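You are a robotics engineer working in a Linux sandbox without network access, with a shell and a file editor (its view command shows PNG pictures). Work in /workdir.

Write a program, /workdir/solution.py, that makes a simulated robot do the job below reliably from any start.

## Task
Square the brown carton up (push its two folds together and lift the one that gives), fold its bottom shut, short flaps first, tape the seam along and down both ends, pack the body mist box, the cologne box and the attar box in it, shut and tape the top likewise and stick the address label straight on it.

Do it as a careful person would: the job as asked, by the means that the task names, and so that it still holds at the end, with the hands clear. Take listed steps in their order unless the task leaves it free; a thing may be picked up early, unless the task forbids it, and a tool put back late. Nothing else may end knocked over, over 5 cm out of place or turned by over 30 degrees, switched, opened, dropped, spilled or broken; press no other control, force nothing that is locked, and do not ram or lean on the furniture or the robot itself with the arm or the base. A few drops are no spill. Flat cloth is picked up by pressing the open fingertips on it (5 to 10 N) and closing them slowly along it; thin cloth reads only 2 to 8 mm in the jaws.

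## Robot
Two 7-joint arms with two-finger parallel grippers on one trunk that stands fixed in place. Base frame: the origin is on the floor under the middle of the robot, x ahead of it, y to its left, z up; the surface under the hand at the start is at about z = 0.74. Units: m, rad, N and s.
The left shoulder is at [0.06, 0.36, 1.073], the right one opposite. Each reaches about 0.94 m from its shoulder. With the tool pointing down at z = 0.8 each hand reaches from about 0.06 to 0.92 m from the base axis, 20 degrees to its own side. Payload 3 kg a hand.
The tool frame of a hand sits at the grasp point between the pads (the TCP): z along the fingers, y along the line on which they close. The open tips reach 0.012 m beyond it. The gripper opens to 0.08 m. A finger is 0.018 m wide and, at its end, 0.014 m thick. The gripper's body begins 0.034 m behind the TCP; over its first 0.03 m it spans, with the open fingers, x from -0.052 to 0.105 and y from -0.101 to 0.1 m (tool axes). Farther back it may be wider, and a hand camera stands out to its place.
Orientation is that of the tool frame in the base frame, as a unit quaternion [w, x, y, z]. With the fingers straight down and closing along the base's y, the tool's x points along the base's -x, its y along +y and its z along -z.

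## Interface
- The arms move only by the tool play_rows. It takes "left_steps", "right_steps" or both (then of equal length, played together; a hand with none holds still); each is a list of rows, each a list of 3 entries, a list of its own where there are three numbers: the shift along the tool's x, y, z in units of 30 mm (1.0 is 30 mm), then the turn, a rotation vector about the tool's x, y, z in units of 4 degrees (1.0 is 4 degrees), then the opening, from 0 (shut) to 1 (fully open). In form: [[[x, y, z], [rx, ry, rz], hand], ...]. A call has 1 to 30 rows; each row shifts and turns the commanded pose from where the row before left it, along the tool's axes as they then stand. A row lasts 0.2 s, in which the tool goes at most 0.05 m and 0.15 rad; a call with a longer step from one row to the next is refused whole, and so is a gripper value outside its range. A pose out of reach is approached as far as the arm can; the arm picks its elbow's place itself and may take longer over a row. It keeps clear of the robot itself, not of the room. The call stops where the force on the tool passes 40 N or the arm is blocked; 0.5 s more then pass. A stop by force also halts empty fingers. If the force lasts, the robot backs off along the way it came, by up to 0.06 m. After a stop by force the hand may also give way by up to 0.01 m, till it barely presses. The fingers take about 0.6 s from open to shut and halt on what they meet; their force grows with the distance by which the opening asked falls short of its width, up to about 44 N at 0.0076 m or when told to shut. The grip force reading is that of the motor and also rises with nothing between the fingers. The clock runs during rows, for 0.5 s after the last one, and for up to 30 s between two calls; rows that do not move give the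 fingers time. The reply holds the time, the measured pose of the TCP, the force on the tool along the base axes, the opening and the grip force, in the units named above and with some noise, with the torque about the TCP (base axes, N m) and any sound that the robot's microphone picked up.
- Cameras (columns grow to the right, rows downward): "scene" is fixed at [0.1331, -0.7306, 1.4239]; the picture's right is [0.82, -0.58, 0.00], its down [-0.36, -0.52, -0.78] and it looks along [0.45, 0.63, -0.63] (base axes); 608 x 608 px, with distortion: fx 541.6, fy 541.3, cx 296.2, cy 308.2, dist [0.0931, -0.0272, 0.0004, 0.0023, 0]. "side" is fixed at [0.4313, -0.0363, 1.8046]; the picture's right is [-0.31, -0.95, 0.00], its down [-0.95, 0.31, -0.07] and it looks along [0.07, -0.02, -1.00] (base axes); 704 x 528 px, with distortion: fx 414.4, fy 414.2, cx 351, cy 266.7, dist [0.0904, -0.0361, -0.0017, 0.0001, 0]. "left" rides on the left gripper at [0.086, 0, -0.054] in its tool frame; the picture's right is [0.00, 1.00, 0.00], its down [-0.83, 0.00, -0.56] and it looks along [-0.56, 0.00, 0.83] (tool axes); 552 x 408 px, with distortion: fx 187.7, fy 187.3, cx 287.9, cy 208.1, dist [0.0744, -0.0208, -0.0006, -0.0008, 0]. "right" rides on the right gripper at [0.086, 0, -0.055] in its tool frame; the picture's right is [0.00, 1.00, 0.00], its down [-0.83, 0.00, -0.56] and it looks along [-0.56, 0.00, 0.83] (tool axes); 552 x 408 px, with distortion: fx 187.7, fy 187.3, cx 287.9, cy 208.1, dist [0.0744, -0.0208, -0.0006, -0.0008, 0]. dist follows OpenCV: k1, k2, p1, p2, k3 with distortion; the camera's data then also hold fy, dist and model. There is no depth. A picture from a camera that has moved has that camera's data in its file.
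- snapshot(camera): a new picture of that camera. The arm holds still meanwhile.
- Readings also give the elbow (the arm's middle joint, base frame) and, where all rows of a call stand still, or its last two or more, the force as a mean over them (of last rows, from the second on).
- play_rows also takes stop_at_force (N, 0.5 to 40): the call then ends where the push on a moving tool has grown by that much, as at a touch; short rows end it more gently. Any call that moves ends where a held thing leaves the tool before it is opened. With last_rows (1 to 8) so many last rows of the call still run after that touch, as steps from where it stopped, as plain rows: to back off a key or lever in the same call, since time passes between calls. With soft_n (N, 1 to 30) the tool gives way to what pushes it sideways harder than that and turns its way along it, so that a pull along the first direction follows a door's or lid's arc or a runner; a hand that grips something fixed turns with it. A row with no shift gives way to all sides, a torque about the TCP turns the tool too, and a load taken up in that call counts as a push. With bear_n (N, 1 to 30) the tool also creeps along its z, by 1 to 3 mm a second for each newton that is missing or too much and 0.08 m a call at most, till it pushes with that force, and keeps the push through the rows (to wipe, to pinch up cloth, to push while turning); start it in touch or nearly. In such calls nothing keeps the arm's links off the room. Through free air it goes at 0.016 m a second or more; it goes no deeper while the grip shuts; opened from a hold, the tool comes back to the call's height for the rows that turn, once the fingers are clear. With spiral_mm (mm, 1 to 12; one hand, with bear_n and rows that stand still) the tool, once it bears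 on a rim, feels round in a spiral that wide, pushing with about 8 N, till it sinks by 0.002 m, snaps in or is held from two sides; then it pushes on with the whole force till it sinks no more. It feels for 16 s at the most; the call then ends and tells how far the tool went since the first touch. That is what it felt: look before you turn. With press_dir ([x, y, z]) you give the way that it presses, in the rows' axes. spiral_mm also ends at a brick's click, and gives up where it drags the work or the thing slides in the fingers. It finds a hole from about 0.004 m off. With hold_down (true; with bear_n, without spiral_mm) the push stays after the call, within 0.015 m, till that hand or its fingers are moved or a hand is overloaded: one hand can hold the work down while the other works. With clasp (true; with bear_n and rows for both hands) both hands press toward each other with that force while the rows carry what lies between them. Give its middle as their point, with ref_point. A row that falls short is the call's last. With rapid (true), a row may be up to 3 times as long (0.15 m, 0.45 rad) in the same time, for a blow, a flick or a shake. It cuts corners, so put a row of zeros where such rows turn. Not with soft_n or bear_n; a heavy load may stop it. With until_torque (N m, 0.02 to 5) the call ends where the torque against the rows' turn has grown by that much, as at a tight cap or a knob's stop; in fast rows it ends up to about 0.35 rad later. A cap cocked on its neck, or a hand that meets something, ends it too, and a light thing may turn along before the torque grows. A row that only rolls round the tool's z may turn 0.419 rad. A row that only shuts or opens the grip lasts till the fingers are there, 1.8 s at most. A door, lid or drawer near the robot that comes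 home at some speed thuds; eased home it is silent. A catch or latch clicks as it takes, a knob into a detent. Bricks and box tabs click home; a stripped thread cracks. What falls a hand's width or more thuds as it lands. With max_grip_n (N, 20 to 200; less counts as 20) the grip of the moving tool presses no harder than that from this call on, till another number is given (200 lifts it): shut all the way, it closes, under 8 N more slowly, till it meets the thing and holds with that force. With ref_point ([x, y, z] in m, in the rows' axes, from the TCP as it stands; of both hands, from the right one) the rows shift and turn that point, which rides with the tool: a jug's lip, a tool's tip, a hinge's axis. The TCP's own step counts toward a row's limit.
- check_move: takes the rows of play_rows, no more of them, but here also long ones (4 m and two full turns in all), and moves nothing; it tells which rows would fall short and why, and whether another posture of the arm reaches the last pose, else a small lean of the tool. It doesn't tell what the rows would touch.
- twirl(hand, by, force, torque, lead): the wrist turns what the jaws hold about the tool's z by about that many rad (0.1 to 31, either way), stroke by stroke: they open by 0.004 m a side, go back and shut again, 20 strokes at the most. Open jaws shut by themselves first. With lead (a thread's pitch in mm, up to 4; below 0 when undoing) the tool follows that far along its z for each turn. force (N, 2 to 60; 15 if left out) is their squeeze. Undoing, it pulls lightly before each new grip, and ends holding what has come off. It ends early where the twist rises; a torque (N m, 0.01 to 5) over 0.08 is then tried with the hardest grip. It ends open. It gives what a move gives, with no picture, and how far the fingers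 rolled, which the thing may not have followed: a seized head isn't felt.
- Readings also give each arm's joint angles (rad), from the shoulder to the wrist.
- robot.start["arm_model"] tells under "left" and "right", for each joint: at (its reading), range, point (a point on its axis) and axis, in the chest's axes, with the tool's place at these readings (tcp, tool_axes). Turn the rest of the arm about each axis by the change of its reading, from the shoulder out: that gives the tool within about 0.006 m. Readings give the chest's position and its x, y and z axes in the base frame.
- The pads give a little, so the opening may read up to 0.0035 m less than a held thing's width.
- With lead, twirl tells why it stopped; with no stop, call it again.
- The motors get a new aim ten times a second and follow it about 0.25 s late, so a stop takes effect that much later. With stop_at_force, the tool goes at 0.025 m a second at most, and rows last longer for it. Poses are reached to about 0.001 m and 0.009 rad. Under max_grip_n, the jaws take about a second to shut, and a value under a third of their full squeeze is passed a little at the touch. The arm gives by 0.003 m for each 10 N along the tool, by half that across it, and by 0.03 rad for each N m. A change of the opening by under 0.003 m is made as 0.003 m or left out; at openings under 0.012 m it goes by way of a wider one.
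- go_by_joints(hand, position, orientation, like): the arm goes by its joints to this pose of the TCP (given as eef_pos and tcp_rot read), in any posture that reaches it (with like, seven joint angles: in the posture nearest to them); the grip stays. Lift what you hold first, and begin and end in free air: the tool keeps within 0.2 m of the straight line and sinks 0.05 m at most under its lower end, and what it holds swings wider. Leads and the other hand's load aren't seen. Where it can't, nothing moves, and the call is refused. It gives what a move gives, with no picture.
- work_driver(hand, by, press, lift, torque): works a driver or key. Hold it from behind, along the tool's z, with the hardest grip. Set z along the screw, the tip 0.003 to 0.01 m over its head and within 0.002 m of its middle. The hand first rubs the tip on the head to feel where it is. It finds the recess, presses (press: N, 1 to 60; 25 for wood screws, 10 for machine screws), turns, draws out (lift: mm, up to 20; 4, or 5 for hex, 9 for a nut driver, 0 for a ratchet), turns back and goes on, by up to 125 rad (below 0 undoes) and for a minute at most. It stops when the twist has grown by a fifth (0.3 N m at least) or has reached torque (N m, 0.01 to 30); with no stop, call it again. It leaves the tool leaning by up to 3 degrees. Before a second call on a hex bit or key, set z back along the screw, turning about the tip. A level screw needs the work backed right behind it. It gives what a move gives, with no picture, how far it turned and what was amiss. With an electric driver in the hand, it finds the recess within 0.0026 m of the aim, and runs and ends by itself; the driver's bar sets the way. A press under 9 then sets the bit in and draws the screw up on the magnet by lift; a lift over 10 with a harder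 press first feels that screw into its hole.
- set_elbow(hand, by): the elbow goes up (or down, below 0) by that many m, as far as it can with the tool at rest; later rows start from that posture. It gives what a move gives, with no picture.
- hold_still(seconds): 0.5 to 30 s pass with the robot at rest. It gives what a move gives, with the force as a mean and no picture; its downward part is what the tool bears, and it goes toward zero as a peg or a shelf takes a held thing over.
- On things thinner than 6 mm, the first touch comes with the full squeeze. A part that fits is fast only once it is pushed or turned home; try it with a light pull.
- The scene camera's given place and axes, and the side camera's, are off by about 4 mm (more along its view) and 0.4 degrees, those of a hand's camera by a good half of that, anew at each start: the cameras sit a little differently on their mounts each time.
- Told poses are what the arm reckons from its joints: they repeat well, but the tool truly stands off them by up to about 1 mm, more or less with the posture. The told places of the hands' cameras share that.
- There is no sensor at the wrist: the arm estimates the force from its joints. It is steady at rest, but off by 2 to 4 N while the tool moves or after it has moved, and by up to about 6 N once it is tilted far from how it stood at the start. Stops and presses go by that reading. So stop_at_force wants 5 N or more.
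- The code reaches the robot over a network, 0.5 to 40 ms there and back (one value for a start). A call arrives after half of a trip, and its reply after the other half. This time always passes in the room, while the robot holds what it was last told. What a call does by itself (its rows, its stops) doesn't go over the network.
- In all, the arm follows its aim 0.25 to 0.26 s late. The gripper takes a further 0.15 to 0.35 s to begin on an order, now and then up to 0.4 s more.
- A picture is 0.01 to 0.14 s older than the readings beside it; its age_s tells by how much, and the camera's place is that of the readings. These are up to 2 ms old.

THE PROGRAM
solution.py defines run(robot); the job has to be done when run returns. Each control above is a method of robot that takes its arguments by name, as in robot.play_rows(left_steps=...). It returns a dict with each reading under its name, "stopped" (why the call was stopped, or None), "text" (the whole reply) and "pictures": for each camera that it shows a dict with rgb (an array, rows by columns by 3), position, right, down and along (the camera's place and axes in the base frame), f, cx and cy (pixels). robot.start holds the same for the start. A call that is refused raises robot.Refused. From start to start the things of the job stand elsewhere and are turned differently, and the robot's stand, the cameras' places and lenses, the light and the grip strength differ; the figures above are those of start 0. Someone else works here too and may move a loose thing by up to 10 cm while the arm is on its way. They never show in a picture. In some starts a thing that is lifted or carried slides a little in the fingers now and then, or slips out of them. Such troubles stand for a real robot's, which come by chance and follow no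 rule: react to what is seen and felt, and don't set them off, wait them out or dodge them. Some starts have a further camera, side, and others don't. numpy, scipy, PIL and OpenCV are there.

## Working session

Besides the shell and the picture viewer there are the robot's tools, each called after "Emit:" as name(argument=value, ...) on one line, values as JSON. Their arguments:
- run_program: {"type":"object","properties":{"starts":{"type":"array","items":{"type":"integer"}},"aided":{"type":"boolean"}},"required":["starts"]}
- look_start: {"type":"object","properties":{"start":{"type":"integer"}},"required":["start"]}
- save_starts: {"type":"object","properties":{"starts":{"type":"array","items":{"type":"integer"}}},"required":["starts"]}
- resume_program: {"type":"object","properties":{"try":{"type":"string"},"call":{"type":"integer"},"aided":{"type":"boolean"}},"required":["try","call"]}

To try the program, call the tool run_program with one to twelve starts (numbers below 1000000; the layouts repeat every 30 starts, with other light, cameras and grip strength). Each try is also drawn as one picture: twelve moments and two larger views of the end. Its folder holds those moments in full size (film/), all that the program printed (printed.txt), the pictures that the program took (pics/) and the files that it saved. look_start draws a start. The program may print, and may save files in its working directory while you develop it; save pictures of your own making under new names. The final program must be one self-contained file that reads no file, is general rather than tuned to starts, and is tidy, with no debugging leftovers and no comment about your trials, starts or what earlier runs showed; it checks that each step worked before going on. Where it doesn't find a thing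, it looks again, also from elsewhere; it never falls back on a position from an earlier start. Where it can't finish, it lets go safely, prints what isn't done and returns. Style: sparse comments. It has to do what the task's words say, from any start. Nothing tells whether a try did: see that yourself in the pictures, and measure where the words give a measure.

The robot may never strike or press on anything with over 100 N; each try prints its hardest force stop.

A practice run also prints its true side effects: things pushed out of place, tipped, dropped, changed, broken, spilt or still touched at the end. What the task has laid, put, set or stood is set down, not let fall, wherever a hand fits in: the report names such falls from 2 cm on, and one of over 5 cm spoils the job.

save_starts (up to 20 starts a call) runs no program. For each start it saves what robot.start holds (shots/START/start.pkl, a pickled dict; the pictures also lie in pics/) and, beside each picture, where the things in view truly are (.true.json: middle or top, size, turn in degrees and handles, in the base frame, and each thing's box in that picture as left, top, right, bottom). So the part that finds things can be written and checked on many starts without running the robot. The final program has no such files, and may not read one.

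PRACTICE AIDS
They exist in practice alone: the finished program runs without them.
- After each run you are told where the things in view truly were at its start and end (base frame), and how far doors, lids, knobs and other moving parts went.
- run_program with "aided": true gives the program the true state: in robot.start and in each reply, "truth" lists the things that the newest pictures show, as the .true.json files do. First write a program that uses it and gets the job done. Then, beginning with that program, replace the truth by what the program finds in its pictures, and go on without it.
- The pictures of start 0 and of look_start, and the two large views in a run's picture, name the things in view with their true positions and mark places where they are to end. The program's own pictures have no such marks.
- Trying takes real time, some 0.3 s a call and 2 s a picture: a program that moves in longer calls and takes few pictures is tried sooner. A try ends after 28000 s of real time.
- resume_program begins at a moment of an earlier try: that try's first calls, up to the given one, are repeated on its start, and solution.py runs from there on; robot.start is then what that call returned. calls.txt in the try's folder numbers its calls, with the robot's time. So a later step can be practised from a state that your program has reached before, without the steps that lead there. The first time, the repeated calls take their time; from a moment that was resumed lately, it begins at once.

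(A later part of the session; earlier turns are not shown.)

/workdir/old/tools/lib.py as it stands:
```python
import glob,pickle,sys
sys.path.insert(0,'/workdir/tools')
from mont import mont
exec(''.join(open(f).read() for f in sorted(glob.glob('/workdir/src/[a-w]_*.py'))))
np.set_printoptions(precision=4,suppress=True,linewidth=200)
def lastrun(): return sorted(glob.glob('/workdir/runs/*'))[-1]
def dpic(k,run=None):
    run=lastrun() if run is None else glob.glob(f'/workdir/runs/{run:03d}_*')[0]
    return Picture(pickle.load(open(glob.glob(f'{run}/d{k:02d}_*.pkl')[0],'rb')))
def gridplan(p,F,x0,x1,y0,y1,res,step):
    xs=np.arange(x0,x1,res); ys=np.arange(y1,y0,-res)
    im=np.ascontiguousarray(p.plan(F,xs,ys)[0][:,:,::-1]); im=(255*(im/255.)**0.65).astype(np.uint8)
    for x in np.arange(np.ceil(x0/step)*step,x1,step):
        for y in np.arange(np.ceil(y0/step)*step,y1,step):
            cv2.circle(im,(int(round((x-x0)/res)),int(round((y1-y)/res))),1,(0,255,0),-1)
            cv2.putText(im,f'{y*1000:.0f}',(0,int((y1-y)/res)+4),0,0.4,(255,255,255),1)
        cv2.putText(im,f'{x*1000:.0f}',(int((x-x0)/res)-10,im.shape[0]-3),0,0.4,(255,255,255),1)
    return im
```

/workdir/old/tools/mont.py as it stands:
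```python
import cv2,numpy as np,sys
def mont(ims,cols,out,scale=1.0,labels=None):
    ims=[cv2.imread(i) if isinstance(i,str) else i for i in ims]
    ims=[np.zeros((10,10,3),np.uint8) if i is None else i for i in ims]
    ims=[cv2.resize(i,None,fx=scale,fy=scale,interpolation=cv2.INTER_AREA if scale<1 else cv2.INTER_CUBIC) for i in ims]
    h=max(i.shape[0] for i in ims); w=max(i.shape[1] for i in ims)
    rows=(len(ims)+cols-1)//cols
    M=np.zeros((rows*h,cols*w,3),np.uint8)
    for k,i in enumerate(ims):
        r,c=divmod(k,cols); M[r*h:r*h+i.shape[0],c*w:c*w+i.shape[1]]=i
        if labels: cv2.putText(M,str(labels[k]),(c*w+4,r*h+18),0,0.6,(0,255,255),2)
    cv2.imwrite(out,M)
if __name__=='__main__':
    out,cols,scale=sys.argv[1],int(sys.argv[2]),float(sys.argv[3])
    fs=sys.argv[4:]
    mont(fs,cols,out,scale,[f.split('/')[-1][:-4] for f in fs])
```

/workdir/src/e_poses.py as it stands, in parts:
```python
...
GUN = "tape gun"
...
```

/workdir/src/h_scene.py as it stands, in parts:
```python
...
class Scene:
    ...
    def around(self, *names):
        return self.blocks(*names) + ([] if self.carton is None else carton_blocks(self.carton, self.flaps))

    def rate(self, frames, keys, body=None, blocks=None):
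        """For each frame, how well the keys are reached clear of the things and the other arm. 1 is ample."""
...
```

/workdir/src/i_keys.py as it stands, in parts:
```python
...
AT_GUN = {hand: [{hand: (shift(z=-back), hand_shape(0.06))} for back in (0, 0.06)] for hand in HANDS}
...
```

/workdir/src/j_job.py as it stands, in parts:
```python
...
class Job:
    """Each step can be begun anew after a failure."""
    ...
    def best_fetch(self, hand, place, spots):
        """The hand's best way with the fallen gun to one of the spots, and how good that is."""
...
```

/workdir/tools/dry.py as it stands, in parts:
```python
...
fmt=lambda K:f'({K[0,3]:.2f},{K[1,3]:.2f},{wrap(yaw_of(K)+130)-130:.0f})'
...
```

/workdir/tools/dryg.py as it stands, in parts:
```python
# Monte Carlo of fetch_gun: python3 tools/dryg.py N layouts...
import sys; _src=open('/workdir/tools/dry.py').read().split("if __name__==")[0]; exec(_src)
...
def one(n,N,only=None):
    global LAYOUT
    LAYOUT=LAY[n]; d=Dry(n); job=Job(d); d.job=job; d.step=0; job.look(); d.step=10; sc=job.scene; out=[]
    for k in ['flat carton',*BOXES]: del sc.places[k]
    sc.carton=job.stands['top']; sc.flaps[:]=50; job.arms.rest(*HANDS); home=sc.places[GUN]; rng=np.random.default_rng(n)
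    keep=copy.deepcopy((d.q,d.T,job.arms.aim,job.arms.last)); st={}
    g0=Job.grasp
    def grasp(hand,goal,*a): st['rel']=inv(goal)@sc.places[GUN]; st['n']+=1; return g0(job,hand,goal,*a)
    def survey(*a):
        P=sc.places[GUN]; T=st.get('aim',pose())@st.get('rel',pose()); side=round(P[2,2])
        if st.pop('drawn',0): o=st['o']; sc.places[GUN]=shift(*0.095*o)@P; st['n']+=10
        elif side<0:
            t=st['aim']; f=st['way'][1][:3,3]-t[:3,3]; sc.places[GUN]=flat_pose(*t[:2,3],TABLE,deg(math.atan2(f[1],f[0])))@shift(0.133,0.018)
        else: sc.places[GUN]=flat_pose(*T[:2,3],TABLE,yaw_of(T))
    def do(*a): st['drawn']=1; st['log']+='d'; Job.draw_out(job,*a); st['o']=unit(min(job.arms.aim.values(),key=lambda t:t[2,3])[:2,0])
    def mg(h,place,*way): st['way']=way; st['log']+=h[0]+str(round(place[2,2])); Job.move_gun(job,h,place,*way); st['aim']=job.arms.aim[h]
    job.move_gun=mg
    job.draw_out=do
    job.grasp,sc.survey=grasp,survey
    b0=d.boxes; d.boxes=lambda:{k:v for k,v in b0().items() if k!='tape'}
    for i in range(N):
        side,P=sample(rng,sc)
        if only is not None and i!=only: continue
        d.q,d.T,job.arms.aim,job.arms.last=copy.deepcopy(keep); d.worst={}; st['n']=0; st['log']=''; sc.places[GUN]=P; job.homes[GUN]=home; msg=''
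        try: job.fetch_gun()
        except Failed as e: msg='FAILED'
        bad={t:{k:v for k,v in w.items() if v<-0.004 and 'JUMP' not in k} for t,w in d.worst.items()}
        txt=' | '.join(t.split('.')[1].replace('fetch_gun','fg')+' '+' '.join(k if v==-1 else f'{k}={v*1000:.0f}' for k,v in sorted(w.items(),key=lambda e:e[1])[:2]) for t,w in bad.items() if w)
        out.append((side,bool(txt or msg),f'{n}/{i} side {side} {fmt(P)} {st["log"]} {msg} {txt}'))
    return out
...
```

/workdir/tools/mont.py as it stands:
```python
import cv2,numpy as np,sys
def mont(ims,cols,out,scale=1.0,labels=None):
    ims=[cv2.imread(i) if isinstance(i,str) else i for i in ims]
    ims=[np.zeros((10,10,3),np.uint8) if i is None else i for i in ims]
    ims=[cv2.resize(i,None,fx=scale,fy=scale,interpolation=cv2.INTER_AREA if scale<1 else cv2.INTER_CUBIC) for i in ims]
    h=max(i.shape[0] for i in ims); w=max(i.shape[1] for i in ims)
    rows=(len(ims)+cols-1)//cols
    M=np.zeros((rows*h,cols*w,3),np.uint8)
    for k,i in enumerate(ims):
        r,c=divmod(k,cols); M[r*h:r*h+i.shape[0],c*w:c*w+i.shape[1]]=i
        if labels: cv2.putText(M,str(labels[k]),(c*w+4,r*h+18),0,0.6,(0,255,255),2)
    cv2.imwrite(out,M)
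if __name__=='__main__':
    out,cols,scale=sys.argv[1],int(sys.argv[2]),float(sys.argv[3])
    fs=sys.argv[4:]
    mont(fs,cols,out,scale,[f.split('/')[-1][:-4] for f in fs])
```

```bash
cd /workdir && sed -n 1,329p src/h_scene.py
```

```text
# ---------------------------------------------------------------- the scene

class Scene:
    """Where the things are, as the hand cameras last saw them."""

    def __init__(self, arms):
        self.arms = arms
        self.places, self.mounts = {}, {}
        self.near, self.left, self.top = XS[0], YS[-1], None
        self.carton, self.skew, self.flaps = None, 0.0, np.zeros(4)

    def shoot(self, *hands):
        pictures = []
        for hand in hands:
            data = self.arms.robot.snapshot(camera=hand)["pictures"][hand]
            picture = Picture(data, self.arms.measured(hand), self.arms.width(hand))
            if len(self.mounts.setdefault(hand, [])) < 3 and self.arms.width(hand) > 0.0795:
                self.mounts[hand] += mount_errors(picture)
            pictures.append(picture.correct(np.median(self.mounts[hand] or [0 * X], 0)))
        return pictures

    def look_from(self, level=HIGH, **views):
        views = {hand: self.arms.chains[hand].within_reach([t])[0] for hand, t in views.items()}
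        close = all(np.less(gap(t, self.arms.aim[hand]), (0.03, 0.5)).all() for hand, t in views.items())
        self.arms.reach(**views, level=0 if close else level, grip=0.08)
        return self.shoot(*views)

    def see_table(self, pictures):
        bare = ndimage.binary_opening(plan_view(pictures, "table", 0) > 0.4, iterations=2)
        parts, count = ndimage.label(bare)
        if not count:
            raise Failed("the table was not found")
        bare = parts == np.bincount(parts[bare]).argmax()
        self.near = np.percentile(XS[bare.argmax(0)[bare.any(0)]], 30)
        self.left = np.percentile(YS[::-1][bare[:, ::-1].argmax(1)[bare.any(1)]], 60)
        self.top = cv2.fillConvexPoly(np.uint8(bare), cv2.convexHull(cv2.findNonZero(np.uint8(bare))), 1) > 0

    def see(self, name, pictures, within=9.0):
        """Searches for a thing within that distance of where it was, and measures it. True if it is there."""
        allowed = (XS[:, None] > self.near) & (YS < self.left) & (self.top | (name in ("label", "leaflet")))
        if name in self.places:
            allowed &= near_to(self.places[name], within)
        if name in BOXES and GUN in self.places:
            allowed &= ~near_to(self.places[GUN] @ shift(-0.04), 0.2)
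        if name in BOXES and self.carton is not None:
            faces = standing(self.carton[2, 3])(*self.carton[:2, 3], yaw_of(self.carton), self.skew, *self.flaps)
            pictures = [picture.blank(rims(faces)) for picture in pictures]
        place, quality = lying_thing(name, pictures, allowed)
        if name == GUN and name in self.places and len(pictures) > 1:
            place, quality = fallen_gun(pictures, allowed & (YS < 0.35), place)
        if quality < 0.35:
            return False
        self.places[name] = place
        if name == "label":
            self.places["feeder"] = place
        return True

    def still_there(self, name, hand):
        place = self.places[name]
        colour, faces = LOOKS[name][2], faces_of(name, place[2, 3])

        def slid(x, y, yaw):
            return apply(shift(x, y) @ turn(Z, yaw, place[:3, 3]) @ place, faces)

        (x, y, yaw), quality = fit([(p, colour, slid) for p in self.shoot(hand)], (0, 0, 0), (0.01, 0.01, 10))
        return quality > 0.3 and math.hypot(x, y) < 0.008 and abs(yaw) < 6

    def between_hands(self, flat):
        """Whether each hand, low over its fold, sees card where the flat carton's end should be."""
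        ends = [apply(flat, grid(end * vec(0.1, 0.125, 0.15), np.linspace(-0.108, 0.108, 5), [0.01]))
                for end in (-1, 1)]
        sights = [picture.shows("card", points) for picture, points in zip(self.shoot(*HANDS), ends)]
        return all(has.sum() > 0.85 * clear.sum() for has, clear in sights)

    def gun_sits_right(self):
        """Whether the handle still fills the right camera's view as far as it should."""
        back = HANDLE + grid(np.linspace(-0.042, 0.015, 10), (-0.005, 0, 0.005), [0.013])
        picture, points = self.shoot(R)[0], apply(self.arms.measured(R) @ inv(GUN_GRIP), back)
        clear = picture.shows("red", points)[1]
        return clear @ (picture.redness(points)[0] > 0.52) > 0.9 * clear.sum()

    def survey(self, names, hands=HANDS):
        """Looks over the table from one place after another until all these things are found."""
        pictures, missing = [], list(names)
        for k, (x, *sides) in enumerate(((0.42, 0.2, -0.36), (0.56, 0.36, -0.56), (0.62, 0.1, -0.25), (0.4, 0, -0.65))):
            ahead = max(0.1, self.near + 0.3 - x)
            pictures += self.look_from(**{h: viewing((x, y, 1.2), (x + ahead, 0.85 * y, TABLE), X)
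                                          for h, y in zip(HANDS, sides) if h in hands})
            if not self.places:
                self.see_table(pictures)
            if k > (2 if GUN in missing and GUN in self.places else 0):
                missing = [name for name in missing if not self.see(name, pictures)]
                if not set(missing) - {"leaflet"}:
                    return
        raise Failed("not found: " + ", ".join(missing))

    def see_carton(self, pictures):
        rim = self.carton[2, 3]
        sightings = [(p, "card", standing(rim)) for p in pictures]
        yaw = yaw_of(self.carton)
        found = spot(pictures, plain_patches("card", OUTER, 0, rim - TABLE),
                     yaw + np.arange(-40, 41, 8), near_to(self.carton, 0.15))
        guesses = [(*guess, self.skew, *self.flaps) for guess in ((*self.carton[:2, 3], yaw), found[0])]
        (x, y, yaw, skew, *flaps), quality = best_fit(sightings, guesses, (0.008, 0.008, 4, 4, 12, 12, 12, 12))
        if quality > 0.5:
            self.carton, self.skew, self.flaps = flat_pose(x, y, rim, yaw), skew, vec(*flaps)
        return quality > 0.5

    def measure_carton(self, hands=HANDS):
        """Looks at the standing carton from its sides."""
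        pictures = []
        for ahead, aside, height in (0.08, 0.27, 0.4), (0.2, 0.2, 0.4), (0.1, 0.3, 0.5):
            middle = vec(*self.carton[:2, 3], TABLE + 0.06)
            x, aside = np.clip(middle[0] + ahead, 0.45, 0.68), aside + 0.05 * (len(hands) == 1)
            eyes = {h: vec(x, middle[1] + SIDE[h] * aside, TABLE + height) for h in hands}
            views = {h: viewing(eye, middle + Z * 0.08, middle - eye + Z * height) for h, eye in eyes.items()}
            pictures += self.look_from(**views)
            if len(pictures) > 1 and self.see_carton(pictures):
                return
        raise Failed("the carton does not stand as it should")

    def is_taped(self):
        """Looks from both ends whether the tape's line is everywhere more orange than the card beside it."""
        pictures = []
        for hand, out in zip(HANDS, (-X, X)):
            frames = vec(*(self.carton @ turn(Z, yaw, out * 0.1) @ tips_at(out * 0.13 + Z * height, out, tilt)
                           for height, tilt, yaw in grid((0.035, 0.07), (10, -10), (0, 30, -30))))
            scores = self.rate(frames, [{hand: (pose(), hand_shape(0.08))}], blocks=self.blocks())
            self.arms.rest(*HANDS)
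            pictures += self.look_from(**{hand: frames[np.minimum(scores, 0.7).argmax()]})
        line = [(along, 0, SHUT) for along in np.linspace(-0.09, 0.09, 10)]
        line += [(end * OUTER[0], 0, z) for end in (-1, 1) for z in (-0.008, -0.026)]
        points = apply(self.carton, vec(*line)[:, None] + np.outer((-0.04, -0.008, 0, 0.008, 0.04), Y))
        warmth = vec(*(p.redness(points)[1] for p in pictures))
        contrast = np.median(warmth[..., 1:4], -1) - warmth[..., ::4].mean(-1)
        # The tape may glare in one of the two views.
        return min(*contrast[:, :10].max(0), *contrast[0, 10:12], *contrast[1, 12:]) > 0.1

    def is_packed(self, name):
        inside = grid(np.linspace(-0.09, 0.09, 19), np.linspace(-0.06, 0.06, 13), [TABLE - UPRIGHT + 0.04])
        for aside in 0, -0.06:
            pictures = self.look_from(left=self.carton @ viewing((aside, aside - 0.04, 0.27), (0, 0, 0), Y))
            if share(pictures, BOXES[name], apply(self.carton, inside)).mean() > 0.05:
                return True
        return False

    def see_label(self, frame):
        """Looks down on the carton. How the label lies in the given frame, or None if it is not there."""
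        picture, = self.look_from(TABLE + 0.3, left=self.carton @ viewing((0, -0.08, 0.26), (0, 0.03, 0), Y))
        if share([picture], "white", apply(frame, grid(*np.outer(LABEL, np.linspace(-0.8, 0.8, 7))))).mean() < 0.4:
            return None
        sighting = picture, "white", lambda x, y, yaw: apply(frame @ flat_pose(x, y, 0, yaw), [rectangle(LABEL, 0)])
        (x, y, yaw), quality = fit([sighting], (0, 0, 0), (0.01, 0.01, 10))
        return flat_pose(x, y, 0, yaw) if quality > 0.45 else pose()

    def blocks(self, *without):
        return [(place @ middle, half) for name, place in self.places.items() if name not in without
                for middle, half in BULK.get(name, [])] + ARM_BASES

    def on_table(self, points):
        inner = ndimage.binary_erosion(self.top & (XS[:, None] > self.near) & (YS < self.left), iterations=13)
        return ndimage.map_coordinates(inner, np.transpose((points - vec(XS[0], YS[0])) / CELL), order=0)

    def around(self, *names):
        return self.blocks(*names) + ([] if self.carton is None else carton_blocks(self.carton, self.flaps))

    def rate(self, frames, keys, body=None, blocks=None):
        """For each frame, how well the keys are reached clear of the things and the other arm. 1 is ample."""
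        frames = np.reshape(frames, (-1, 4, 4))
        blocks = self.blocks("flat carton", *BOXES) if blocks is None else blocks
        shape = np.vstack([room_for(pose(), keys)] + ([] if body is None else [body]))
        scores = np.minimum(1, [clearance(moved(frame, shape), blocks) / 0.015 for frame in frames])
        for key in keys:
            hopeful, links = scores > -1, []
            if not hopeful.any():
                break
            for hand, (t, _) in key.items():
                joints, margins = self.arms.chains[hand].postures(frames[hopeful] @ t)
                scores[hopeful] = np.minimum(scores[hopeful], margins / 0.25)
                links.append(self.arms.chains[hand].links(joints))
            if len(links) == 2:
                apart = np.linalg.norm(links[0][:, :, None] - links[1][:, None], axis=3)
                apart[:, :4, :4] = 1
                scores[hopeful] = np.minimum(scores[hopeful], (apart.min((1, 2)) - GIRTH) / 0.025)
        return np.maximum(scores, -1)

    def way(self, start, goal, body):
        """A way along the table, bowed toward the robot as far as it takes to pass the things."""
        blocks = self.blocks("flat carton", *BOXES)
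        ways = [[shift(-bow * sin(180 * f)) @ blend(start, goal, f) for f in np.linspace(0, 1, 13)]
                for bow in (0, 0.025, 0.05, 0.08)]
        return max(ways, key=lambda way: min(0.012, clearance(moved(way[1:-1], body), blocks)))

    def best_stand(self, rim, yaws, merit):
        """Where the carton stands best: first coarsely, then finely.

        On a table that begins far off it keeps to the right, to leave the boxes room, and its shut bottom may jut out.
        """
        far = np.clip(self.near - 0.46, 0, 0.05)
        edge = self.near - far * (rim == UPRIGHT)
        options = coarse = grid((0.008, 0.025, 0.045, 0.07, 0.1, 0.13),
                                np.arange(-0.29, min(0.26, self.left - 0.13), 0.03), yaws)
        for _ in range(2):
            frames = vec(*(flat_pose(edge + 0.1 * abs(cos(yaw)) + 0.07 * abs(sin(yaw)) + x, y, rim, yaw)
                           for x, y, yaw in options))
            best = np.argsort(60 * far * np.maximum(-0.08, options[:, 1]) - merit(frames))[:5]
            options = np.vstack(options[best, None] + grid((-0.01, 0, 0.01), (-0.011, 0, 0.011), (-3, 0, 3)))
            options = np.clip(options, coarse.min(0), coarse.max(0))
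        return frames[best[0]]

    def parking(self, name, grip, room, later):
        """A spot of bare table outside the room, where the box can be put with that grip and later be taken from."""
        blocks = self.around(name)
        room = room[room[:, 2] - room[:, 3] < TABLE + 0.06]
        spots = grid(np.arange(0.25, 0.93, 0.03), np.arange(self.left - 0.071, 0, -0.03))
        frames = vec(*(flat_pose(x, y, TABLE, yaw) for x, y in spots[self.on_table(spots)]
                       for yaw in range(0, 360, 45)))
        frames = frames[self.arms.chains[L].postures(above(frames @ grip, 0.2))[1] > 0.1]
        scores = vec(*(min(clearance(room, [(t @ shift(z=BOX[2]), BOX)]), clearance(moved(t, BOX_SHAPE), blocks))
                       for t in frames))
        best = np.argsort(-scores)[:max(100, np.sum(scores > 0.025))]
        frames, scores = frames[best], (scores[best] - 0.01) / 0.025
        again = np.max([self.rate(frames @ g, AT_BOX, blocks=self.blocks(name, "flat carton") + later)
                        for g in PACKING_GRIPS], 0)
        scores = np.min([scores, again, self.rate(frames @ grip, AT_BOX, blocks=blocks)], 0)
        far_left = frames[:, 1, 3] + 0.3 * frames[:, 0, 3]
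        return frames[np.argmax(np.interp(scores, (-1, 0.5, 0.9), (-6, 0, 0.2)) + far_left)]


def faces_of(name, z):
    """A thing's outline. A box on its narrow side or on end is placed so high that its top is where it would be."""
    if name not in BOXES:
        return LOOKS[name][3]
    upward = np.abs(2 * (BOX - BOX[2]) + TABLE - z).argmin()
    return cuboid(vec(*np.delete(BOX, upward), 0), TABLE - z, 2 * BOX[2])


def lying_thing(name, pictures, allowed):
    """Where a thing lies and how well that fits."""
    patches, yaws, colour, _ = LOOKS[name]
    guess, score = spot(pictures, patches, yaws, allowed)
    if score < (0.25 if name in BOXES else 0.6):
        return None, 0

    def measure(z):
        guesses = [guess + Z * by for by in ((0, -45, 45, 90) if name in BOXES else (0,))]
        sightings = [(p, colour, lying(faces_of(name, z), z)) for p in pictures]
        (x, y, yaw), quality = best_fit(sightings, guesses, (0.01, 0.01, 10))
        return flat_pose(x, y, z, yaw), quality

    found = measure(TABLE)
    if name in BOXES and found[1] < 0.7:
        tipped = max(map(measure, TABLE + 2 * (BOX[:2] - BOX[2])), key=lambda find: find[1])
        if tipped[1] > max(0.6, found[1] + 0.2):
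            return tipped
    return found


def gun_likeness(pictures, guess):
    """A measure, for poses near the guess, of how well each part of the gun shows its colour where it is not hidden."""
    points, parts = np.vstack(GUN_PARTS), np.repeat(range(4), list(map(len, GUN_PARTS)))
    fronts = []
    for picture in pictures:
        order = np.linalg.norm(apply(guess, points) - picture.at, axis=1).argsort()
        cells = picture.project(apply(guess, points[order])) // 3 @ (1, 9999)
        fronts.append(order[np.unique(cells, return_index=True)[1][::2]])
    parts = parts[np.hstack(fronts)]

    def likeness(place):
        (red, clear), (card, _), (table, _) = np.concatenate(
            [[picture.shows(colour, apply(place, points[front])) for colour in ("red", "card", "table")]
             for picture, front in zip(pictures, fronts)], 2)
        right = np.bincount(parts, np.choose(parts, (red, red, card, clear - table - red)))
        return np.average(right / (np.bincount(parts, clear) + 5), weights=np.bincount(parts) ** 0.5)

    return likeness


def fallen_gun(pictures, allowed, flat):
    """The gun's pose on any side, flat or propped up: its handle is measured, and the rest is tried round that."""
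    guesses = []

    def middle(x, y, yaw, z, pitch):
        return flat_pose(x, y, TABLE + z, yaw) @ turn(Y, pitch)

    def handle(half, *values):
        return apply(middle(*values), cuboid(vec(half, 0.011, 0), -0.012, 0.012))

    def likeness(place):
        return gun_likeness(pictures, place)(place)

    def refined(place):
        for size in 2, 2, 1, 1, 0.5:
            measure = gun_likeness(pictures, place)
            for axis in (X, Y, Z) * 2:
                for step in pose(axis * 0.003 * size), turn(axis, size * (2 + 4 * axis[0]), HANDLE):
                    place = max(place, place @ step, place @ inv(step), key=measure)
        return place

    for height, pitch in (0.025, 0), (0.045, -22), (0.05, 0), (0.075, 20), (0.12, 28), (0.165, 50):
        patches = [("red", weight / 3, height - x * sin(pitch),
                    (patch(-0.021, 0.021, -0.01, 0.01) + (x, y)) * (cos(pitch), 1))
                   for x in (-0.043, 0, 0.043) for y, weight in ((0, 1), (0.028, -0.5), (-0.028, -0.5))]
        guess, score = spot(pictures, patches, range(-180, 180, 6), ndimage.binary_dilation(allowed, iterations=20))
        (half, *values), _ = fit([(p, "red", handle) for p in pictures], (0.06, *guess, height, pitch),
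                                 (0.01, 0.01, 0.01, 10, 0.01, 5))
        for yaw, roll in grid((0, 180), range(0, 360, 90)):
            place = middle(*values) @ turn(Z, yaw) @ turn(X, roll) @ pose(X * (0.0646 - half) - HANDLE)
            if score > 0.4 and allowed[near_to(place @ pose(HUB), 0.02)].any():
                guesses.append(place)
    finds = [(place, likeness(place) - 0.1) for place in map(refined, sorted(guesses, key=likeness)[-4:])]
    return max([(flat, 0 if flat is None else likeness(flat) - 0.05), *finds], key=lambda find: find[1])


def near_to(place, radius):
    return np.hypot(XS[:, None] - place[0, 3], YS - place[1, 3]) < radius


def detours(start, frames):
    return vec(*(d + 0.1 * a for d, a in (gap(start, frame) for frame in frames)))


def carton_blocks(carton, flaps):
    spread = FLAP * np.sin(np.radians(np.maximum(0, np.negative(flaps)))).reshape(2, 2).max(1)
    half = (FLAP if min(flaps) < 75 else 0.015) / 2
    tops = [(carton @ shift(z=half), OUTER + (*spread * part, half)) for part in (vec(1, 0.3), vec(0.3, 1))]
    return [(carton @ shift(z=-0.1), OUTER + Z * 0.1), *tops]
```

```bash
cd /workdir && python3 - <<'E'
s=open('tools/dryg.py').read()
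s=s.replace("    job.move_gun=mg\n","""    job.move_gun=mg
    def bf(h,place,spots):
        w,m=Job.best_fetch(job,h,place,spots)
        if only is not None: print(h,round(place[2,2]),fmt(place),'->',w[-1][:2,3].round(2),round(m,2),sc.rate(w,AT_GUN[h],blocks=sc.around(GUN)).round(1),'K',fmt(sc.carton))
        return w,m
    job.best_fetch=bf
""")
open('tools/dryg.py','w').write(s)
E
(OMP_NUM_THREADS=1 python3 tools/dryg.py 0/2 2>&1 | head -8 | cut -c1-200) & (OMP_NUM_THREADS=1 python3 tools/dryg.py 7/3 2>&1 | head -8| cut -c1-200); wait; OMP_NUM_THREADS=1 python3 tools/dryg.py 7/0 2>&1 | head -12| cut -c1-200
```

```text
right 0 (0.69,0.29,-102) -> [0.72 0.42] -1.0 [-1. -1. -1. -1.] K (0.47,0.11,-168)
left 0 (0.69,0.29,-102) -> [0.72 0.42] -1.0 [ 1.  1. -1. -1.] K (0.47,0.11,-168)
right 0 (0.75,0.22,-102) -> [0.78 0.35] -1.0 [-1. -1. -1. -1.] K (0.47,0.11,-168)
left 0 (0.75,0.22,-102) -> [0.78 0.35] -1.0 [ 1.  1. -1. -1.] K (0.47,0.11,-168)
right 0 (0.71,0.30,-102) -> [0.74 0.43] -1.0 [-1. -1. -1. -1.] K (0.47,0.11,-168)
left 0 (0.71,0.30,-102) -> [0.74 0.43] -1.0 [ 1.  1. -1. -1.] K (0.47,0.11,-168)
right 0 (0.77,0.24,-102) -> [0.8  0.37] -1.0 [-1. -1. -1. -1.] K (0.47,0.11,-168)
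left 0 (0.77,0.24,-102) -> [0.8  0.37] -1.0 [ 1.  1. -1. -1.] K (0.47,0.11,-168)
right -1 (0.66,0.23,-246) -> [ 0.34 -0.52] -0.95 [-0.9  0.6 -0.1  0.3  0.3  0.2  0.2  0.2  0.1  0.  -0.2 -0.9] K (0.50,0.10,-176)
left -1 (0.66,0.23,-246) -> [ 0.26 -0.3 ] -1.0 [-0.9 -1.  -0.   1.   1.   1.   1.   1.   1.   1.   1.   1. ] K (0.50,0.10,-176)
right -1 (0.75,0.26,-246) -> [ 0.34 -0.52] -1.0 [-1.   0.6 -0.1  0.3  0.3  0.2  0.2  0.2  0.1  0.  -0.2 -0.9] K (0.50,0.10,-176)
left -1 (0.75,0.26,-246) -> [ 0.26 -0.3 ] -1.0 [-1. -1. -0.  1.  1.  1.  1.  1.  1.  1.  1.  1.] K (0.50,0.10,-176)
right -1 (0.67,0.30,-246) -> [ 0.34 -0.52] -1.0 [-1.   0.6 -0.1  0.3  0.3  0.2  0.2  0.2  0.1  0.  -0.2 -0.9] K (0.50,0.10,-176)
left -1 (0.67,0.30,-246) -> [ 0.26 -0.3 ] -1.0 [-0.9 -1.  -0.   1.   1.   1.   1.   1.   1.   1.   1.   1. ] K (0.50,0.10,-176)
right -1 (0.75,0.26,-246) -> [ 0.34 -0.52] -1.0 [-1.   0.6 -0.1  0.3  0.3  0.2  0.2  0.2  0.1  0.  -0.2 -0.9] K (0.50,0.10,-176)
left -1 (0.75,0.26,-246) -> [ 0.26 -0.3 ] -1.0 [-1. -1. -0.  1.  1.  1.  1.  1.  1.  1.  1.  1.] K (0.50,0.10,-176)
right -1 (0.86,0.06,-99) -> [ 0.41 -0.62] -1.0 [-1.  -1.  -0.6 -1.  -1.  -1.  -0.9 -0.8 -0.6 -0.5 -0.5 -0.8] K (0.47,0.11,-168)
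left -1 (0.86,0.06,-99) -> [ 0.21 -0.3 ] -1.0 [-1.  -1.   1.   1.   1.   1.   1.  -0.8 -1.  -1.  -0.8  1. ] K (0.47,0.11,-168)
right -1 (0.80,0.13,-99) -> [ 0.41 -0.62] -1.0 [-1.  -1.  -0.6 -1.  -1.  -1.  -0.9 -0.8 -0.6 -0.5 -0.5 -0.8] K (0.47,0.11,-168)
left -1 (0.80,0.13,-99) -> [ 0.24 -0.36] -0.72 [ 0.4 -0.7  1.   1.   1.   1.   1.   1.   0.3  0.4  1.   1. ] K (0.47,0.11,-168)
right -1 (0.75,0.21,-99) -> [ 0.41 -0.62] -1.0 [-1.  -1.  -0.6 -1.  -1.  -1.  -0.9 -0.8 -0.6 -0.5 -0.5 -0.8] K (0.47,0.11,-168)
left -1 (0.75,0.21,-99) -> [ 0.24 -0.36] -0.72 [ 1.  -0.7  1.   1.   1.   1.   1.   1.   0.3  0.4  1.   1. ] K (0.47,0.11,-168)
right -1 (0.70,0.30,-99) -> [ 0.41 -0.62] -1.0 [-1.  -1.  -0.6 -1.  -1.  -1.  -0.9 -0.8 -0.6 -0.5 -0.5 -0.8] K (0.47,0.11,-168)
left -1 (0.70,0.30,-99) -> [ 0.24 -0.36] -0.72 [ 1.  -0.7  1.   1.   1.   1.   1.   1.   0.3  0.4  1.   1. ] K (0.47,0.11,-168)
right -1 (0.75,0.21,-99) -> [ 0.41 -0.62] -1.0 [-1.  -1.  -0.6 -1.  -1.  -1.  -0.9 -0.8 -0.6 -0.5 -0.5 -0.8] K (0.47,0.11,-168)
left -1 (0.75,0.21,-99) -> [ 0.24 -0.36] -0.72 [ 1.  -0.7  1.   1.   1.   1.   1.   1.   0.3  0.4  1.   1. ] K (0.47,0.11,-168)
right -1 (0.70,0.30,-99) -> [ 0.41 -0.62] -1.0 [-1.  -1.  -0.6 -1.  -1.  -1.  -0.9 -0.8 -0.6 -0.5 -0.5 -0.8] K (0.47,0.11,-168)
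left -1 (0.70,0.30,-99) -> [ 0.24 -0.36] -0.72 [ 1.  -0.7  1.   1.   1.   1.   1.   1.   0.3  0.4  1.   1. ] K (0.47,0.11,-168)
```

```bash
cd /workdir && cat tools/lib.py | head -30; grep -n "def tips_at" -A8 src/*.py; grep -n "GUN_SHAPE =\|HUB\b.*=\|HANDLE.*=\|GUN_GRIP =\|BULK =" -A2 src/*.py | head -50; python3 - <<'E'
import pickle,numpy as np,math
L=pickle.load(open('/workdir/tmp/layouts.pkl','rb'))
for n in sorted(L):
    p=L[n]['places']; print(n,'near %.2f left %.2f'%(L[n]['near'],L[n]['left']),*[f"{k[:4]}({p[k][0,3]:.2f},{p[k][1,3]:.2f})" for k in ('tape gun','label','leaflet') if k in p])
E
```

```text
import glob,pickle,sys,time,os
sys.path.insert(0,'/workdir/tools')
from mont import mont
exec(''.join(open(f).read() for f in sorted(glob.glob('/workdir/src/[a-w]_*.py'))))
np.set_printoptions(precision=4,suppress=True,linewidth=200)
def lastrun(): return sorted(glob.glob('/workdir/runs/*'))[-1]
def raw(f):
    d=pickle.load(open(f[:-4]+'.pkl','rb')); d['rgb']=np.ascontiguousarray(cv2.imread(f[:-4]+'.png')[:,:,::-1]); return d
def files(run,pat='*'): return sorted(glob.glob(f'{run}/d*{pat}*.pkl'))
def rundir(n,s=''): return sorted(glob.glob(f'/workdir/runs/{n:03d}_start{s}' if s!='' else f'/workdir/runs/{n:03d}_*'))
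def tpose(t): return flat_pose(*t.get('centre',t.get('top')),t['yaw'])
SURV=sorted([d for n in (34,35,36) for d in rundir(n)],key=lambda d:int(d.split('start')[1]))
def gridplan(p,F,x0,x1,y0,y1,res,step):
    xs=np.arange(x0,x1,res); ys=np.arange(y1,y0,-res)
    U,V=np.meshgrid(xs,ys); q=p.project(apply(F,np.stack([U,V,0*U],-1))).astype(np.float32); im=cv2.remap(np.ascontiguousarray(p.rgb[:,:,::-1]),q[...,0],q[...,1],cv2.INTER_CUBIC); im=(255*(im/255.)**0.65).astype(np.uint8)
    for x in np.arange(np.ceil(x0/step)*step,x1,step):
        for y in np.arange(np.ceil(y0/step)*step,y1,step):
            cv2.circle(im,(int(round((x-x0)/res)),int(round((y1-y)/res))),1,(0,255,0),-1)
            cv2.putText(im,f'{y*1000:.0f}',(0,int((y1-y)/res)+4),0,0.4,(255,255,255),1)
        cv2.putText(im,f'{x*1000:.0f}',(int((x-x0)/res)-10,im.shape[0]-3),0,0.4,(255,255,255),1)
    return im
def recs(d):
    f=open(d+'/rec.pkl','rb'); out=[]
    try:
        while 1: out.append(pickle.load(f))
    except EOFError: return out
def picture(f,mount=None):
    r=raw(f); h=f[:-4].split('_')[-1]
    if 'tool' not in r:
        d=os.path.dirname(f); t=float(open(d+'/calls.txt').read().split('\n')[r['call']-1].split()[1]); s=[x[2] for x in recs(d) if x[2]['clock']<=t+0.11][-1]
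src/e_poses.py:49:def tips_at(point, out, tilt):
src/e_poses.py-50-    """The hand leans toward `out` by tilt, with its camera on that side."""
src/e_poses.py-51-    return pose(point, axes(-Z * cos(tilt) - out * sin(tilt), out * cos(tilt) - Z * sin(tilt))) @ shift(z=-TIP)
src/e_poses.py-52-
src/e_poses.py-53-
src/e_poses.py-54-def corners_at(point, out, tilt):
src/e_poses.py-55-    """The leading corners of both fingertips at a point."""
src/e_poses.py-56-    return tips_at(point, out, tilt) @ shift(0.009 if tilt <= 90 else -0.009)
src/e_poses.py-57-
src/e_poses.py:20:HANDLE = vec(-0.088, -0.0178, 0.0303)
src/e_poses.py:21:HUB = vec(0.0356, 0.0093, 0.054)
src/e_poses.py-22-ROLLER = vec(0.1363, -0.0485, 0.029)
src/e_poses.py:23:GUN_GRIP = pose((-0.04, -0.0175, 0.029), down(0))
src/e_poses.py:24:GUN_SHAPE = np.vstack([balls(np.linspace((-0.14, -0.0175, 0.029), (-0.03, -0.0175, 0.029), 6), 0.017),
src/e_poses.py-25-                       balls([HUB + (0.03 * cos(a), 0.03 * sin(a), -0.025) for a in range(0, 360, 45)], 0.032),
src/e_poses.py-26-                       balls(np.linspace((0.02, -0.04, 0.029), (0.13, -0.04, 0.029), 4), 0.029)])
--
src/g_looks.py:57:    (x, y, z), radius = points.T, np.linalg.norm((points - HUB)[:, :2], axis=1)
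src/g_looks.py-58-    plate = (x > -0.038) & (y > -0.037 - 0.14 * x) & (y < np.interp(x, (0.067, 0.148), (0.02, -0.05)))
src/g_looks.py-59-    return [points[part] for part in ((np.abs(points - HANDLE) < (0.0646, 0.0106, 0.013)).all(1),
--
src/g_looks.py:83:BULK = {"flat carton": [(shift(z=0.005), FLAT + 0.005)],
src/g_looks.py-84-        GUN: [(shift(-0.088, -0.0175, 0.022), (0.066, 0.012, 0.022)),
src/g_looks.py-85-              (shift(0.036, 0.003, 0.029), (0.052, 0.06, 0.029)),
0 near 0.27 left 0.44 tape(0.47,-0.48) labe(0.64,-0.09) leaf(0.92,-0.25)
1 near 0.27 left 0.40 tape(0.59,-0.63) labe(0.62,0.01) leaf(0.93,-0.33)
2 near 0.23 left 0.44 tape(0.45,-0.56) labe(0.59,-0.01) leaf(0.84,-0.33)
3 near 0.22 left 0.43 tape(0.45,-0.56) labe(0.59,-0.01) leaf(0.84,-0.33)
4 near 0.27 left 0.44 tape(0.61,-0.58) labe(0.61,0.03) leaf(0.93,-0.26)
5 near 0.23 left 0.54 tape(0.51,-0.43) labe(0.56,0.06) leaf(0.80,-0.12)
6 near 0.32 left 0.34 tape(0.55,-0.66) labe(0.69,-0.11) leaf(0.94,-0.43)
7 near 0.23 left 0.39 tape(0.55,-0.64) labe(0.60,-0.04) leaf(0.84,-0.32)
8 near 0.33 left 0.49 tape(0.55,-0.51) labe(0.69,0.04) leaf(0.94,-0.28)
9 near 0.37 left 0.39 tape(0.65,-0.62) labe(0.79,-0.08) leaf(1.01,-0.39)
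10 near 0.22 left 0.39 tape(0.53,-0.57) labe(0.64,-0.06) leaf(0.88,-0.36)
11 near 0.28 left 0.49 tape(0.50,-0.51) labe(0.64,0.04) leaf(0.89,-0.28)
12 near 0.22 left 0.49 tape(0.49,-0.50) labe(0.56,-0.08) leaf(0.80,-0.26)
13 near 0.27 left 0.49 tape(0.59,-0.52) labe(0.62,-0.05) leaf(0.92,-0.24)
14 near 0.22 left 0.48 tape(0.45,-0.48) labe(0.62,0.12) leaf(0.81,-0.25)
15 near 0.22 left 0.49 tape(0.49,-0.46) labe(0.60,-0.00) leaf(0.88,-0.30)
16 near 0.33 left 0.39 tape(0.58,-0.62) labe(0.65,-0.13) leaf(0.96,-0.27)
17 near 0.23 left 0.44 tape(0.43,-0.55) labe(0.57,-0.13) leaf(0.88,-0.21)
18 near 0.22 left 0.54 tape(0.46,-0.49) labe(0.59,0.00) leaf(0.75,-0.32)
19 near 0.22 left 0.44 tape(0.49,-0.52) labe(0.55,0.03) leaf(0.85,-0.34)
20 near 0.28 left 0.39 tape(0.50,-0.64) labe(0.66,-0.17) leaf(0.93,-0.34)
21 near 0.33 left 0.44 tape(0.62,-0.53) labe(0.67,0.08) leaf(0.98,-0.31)
22 near 0.23 left 0.49 tape(0.54,-0.48) labe(0.64,0.03) leaf(0.84,-0.29)
23 near 0.23 left 0.44 tape(0.45,-0.57) labe(0.63,0.03) leaf(0.83,-0.31)
24 near 0.22 left 0.39 tape(0.49,-0.64) labe(0.61,-0.09) leaf(0.87,-0.30)
25 near 0.27 left 0.44 tape(0.56,-0.56) labe(0.64,0.03) leaf(0.92,-0.29)
26 near 0.53 left 0.44 tape(0.81,-0.55) labe(0.86,-0.08) leaf(1.15,-0.33)
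27 near 0.27 left 0.44 tape(0.57,-0.54) labe(0.63,0.03) leaf(0.87,-0.38)
28 near 0.38 left 0.39 tape(0.67,-0.56) labe(0.76,-0.01) leaf(1.02,-0.35)
29 near 0.33 left 0.39 tape(0.55,-0.61) labe(0.69,-0.06) leaf(0.94,-0.38)
```

```bash
cd /workdir && ls runs/086_start157 runs/086_start157/film; cat runs/086_start157/printed.txt | tail -20
```

```text
runs/086_start157:
calls.txt
film
film.png
pics
printed.txt
solution.py

runs/086_start157/film:
00_0s.png
01_64s.png
02_109s.png
03_223s.png
04_351s.png
05_543s.png
06_751s.png
07_939s.png
08_1167s.png
09_1607s.png
10_1978s.png
11_2416s.png
Stopped: the hand cannot get at the tape gun. Not done: shutting and taping the top; sticking the label on.
```

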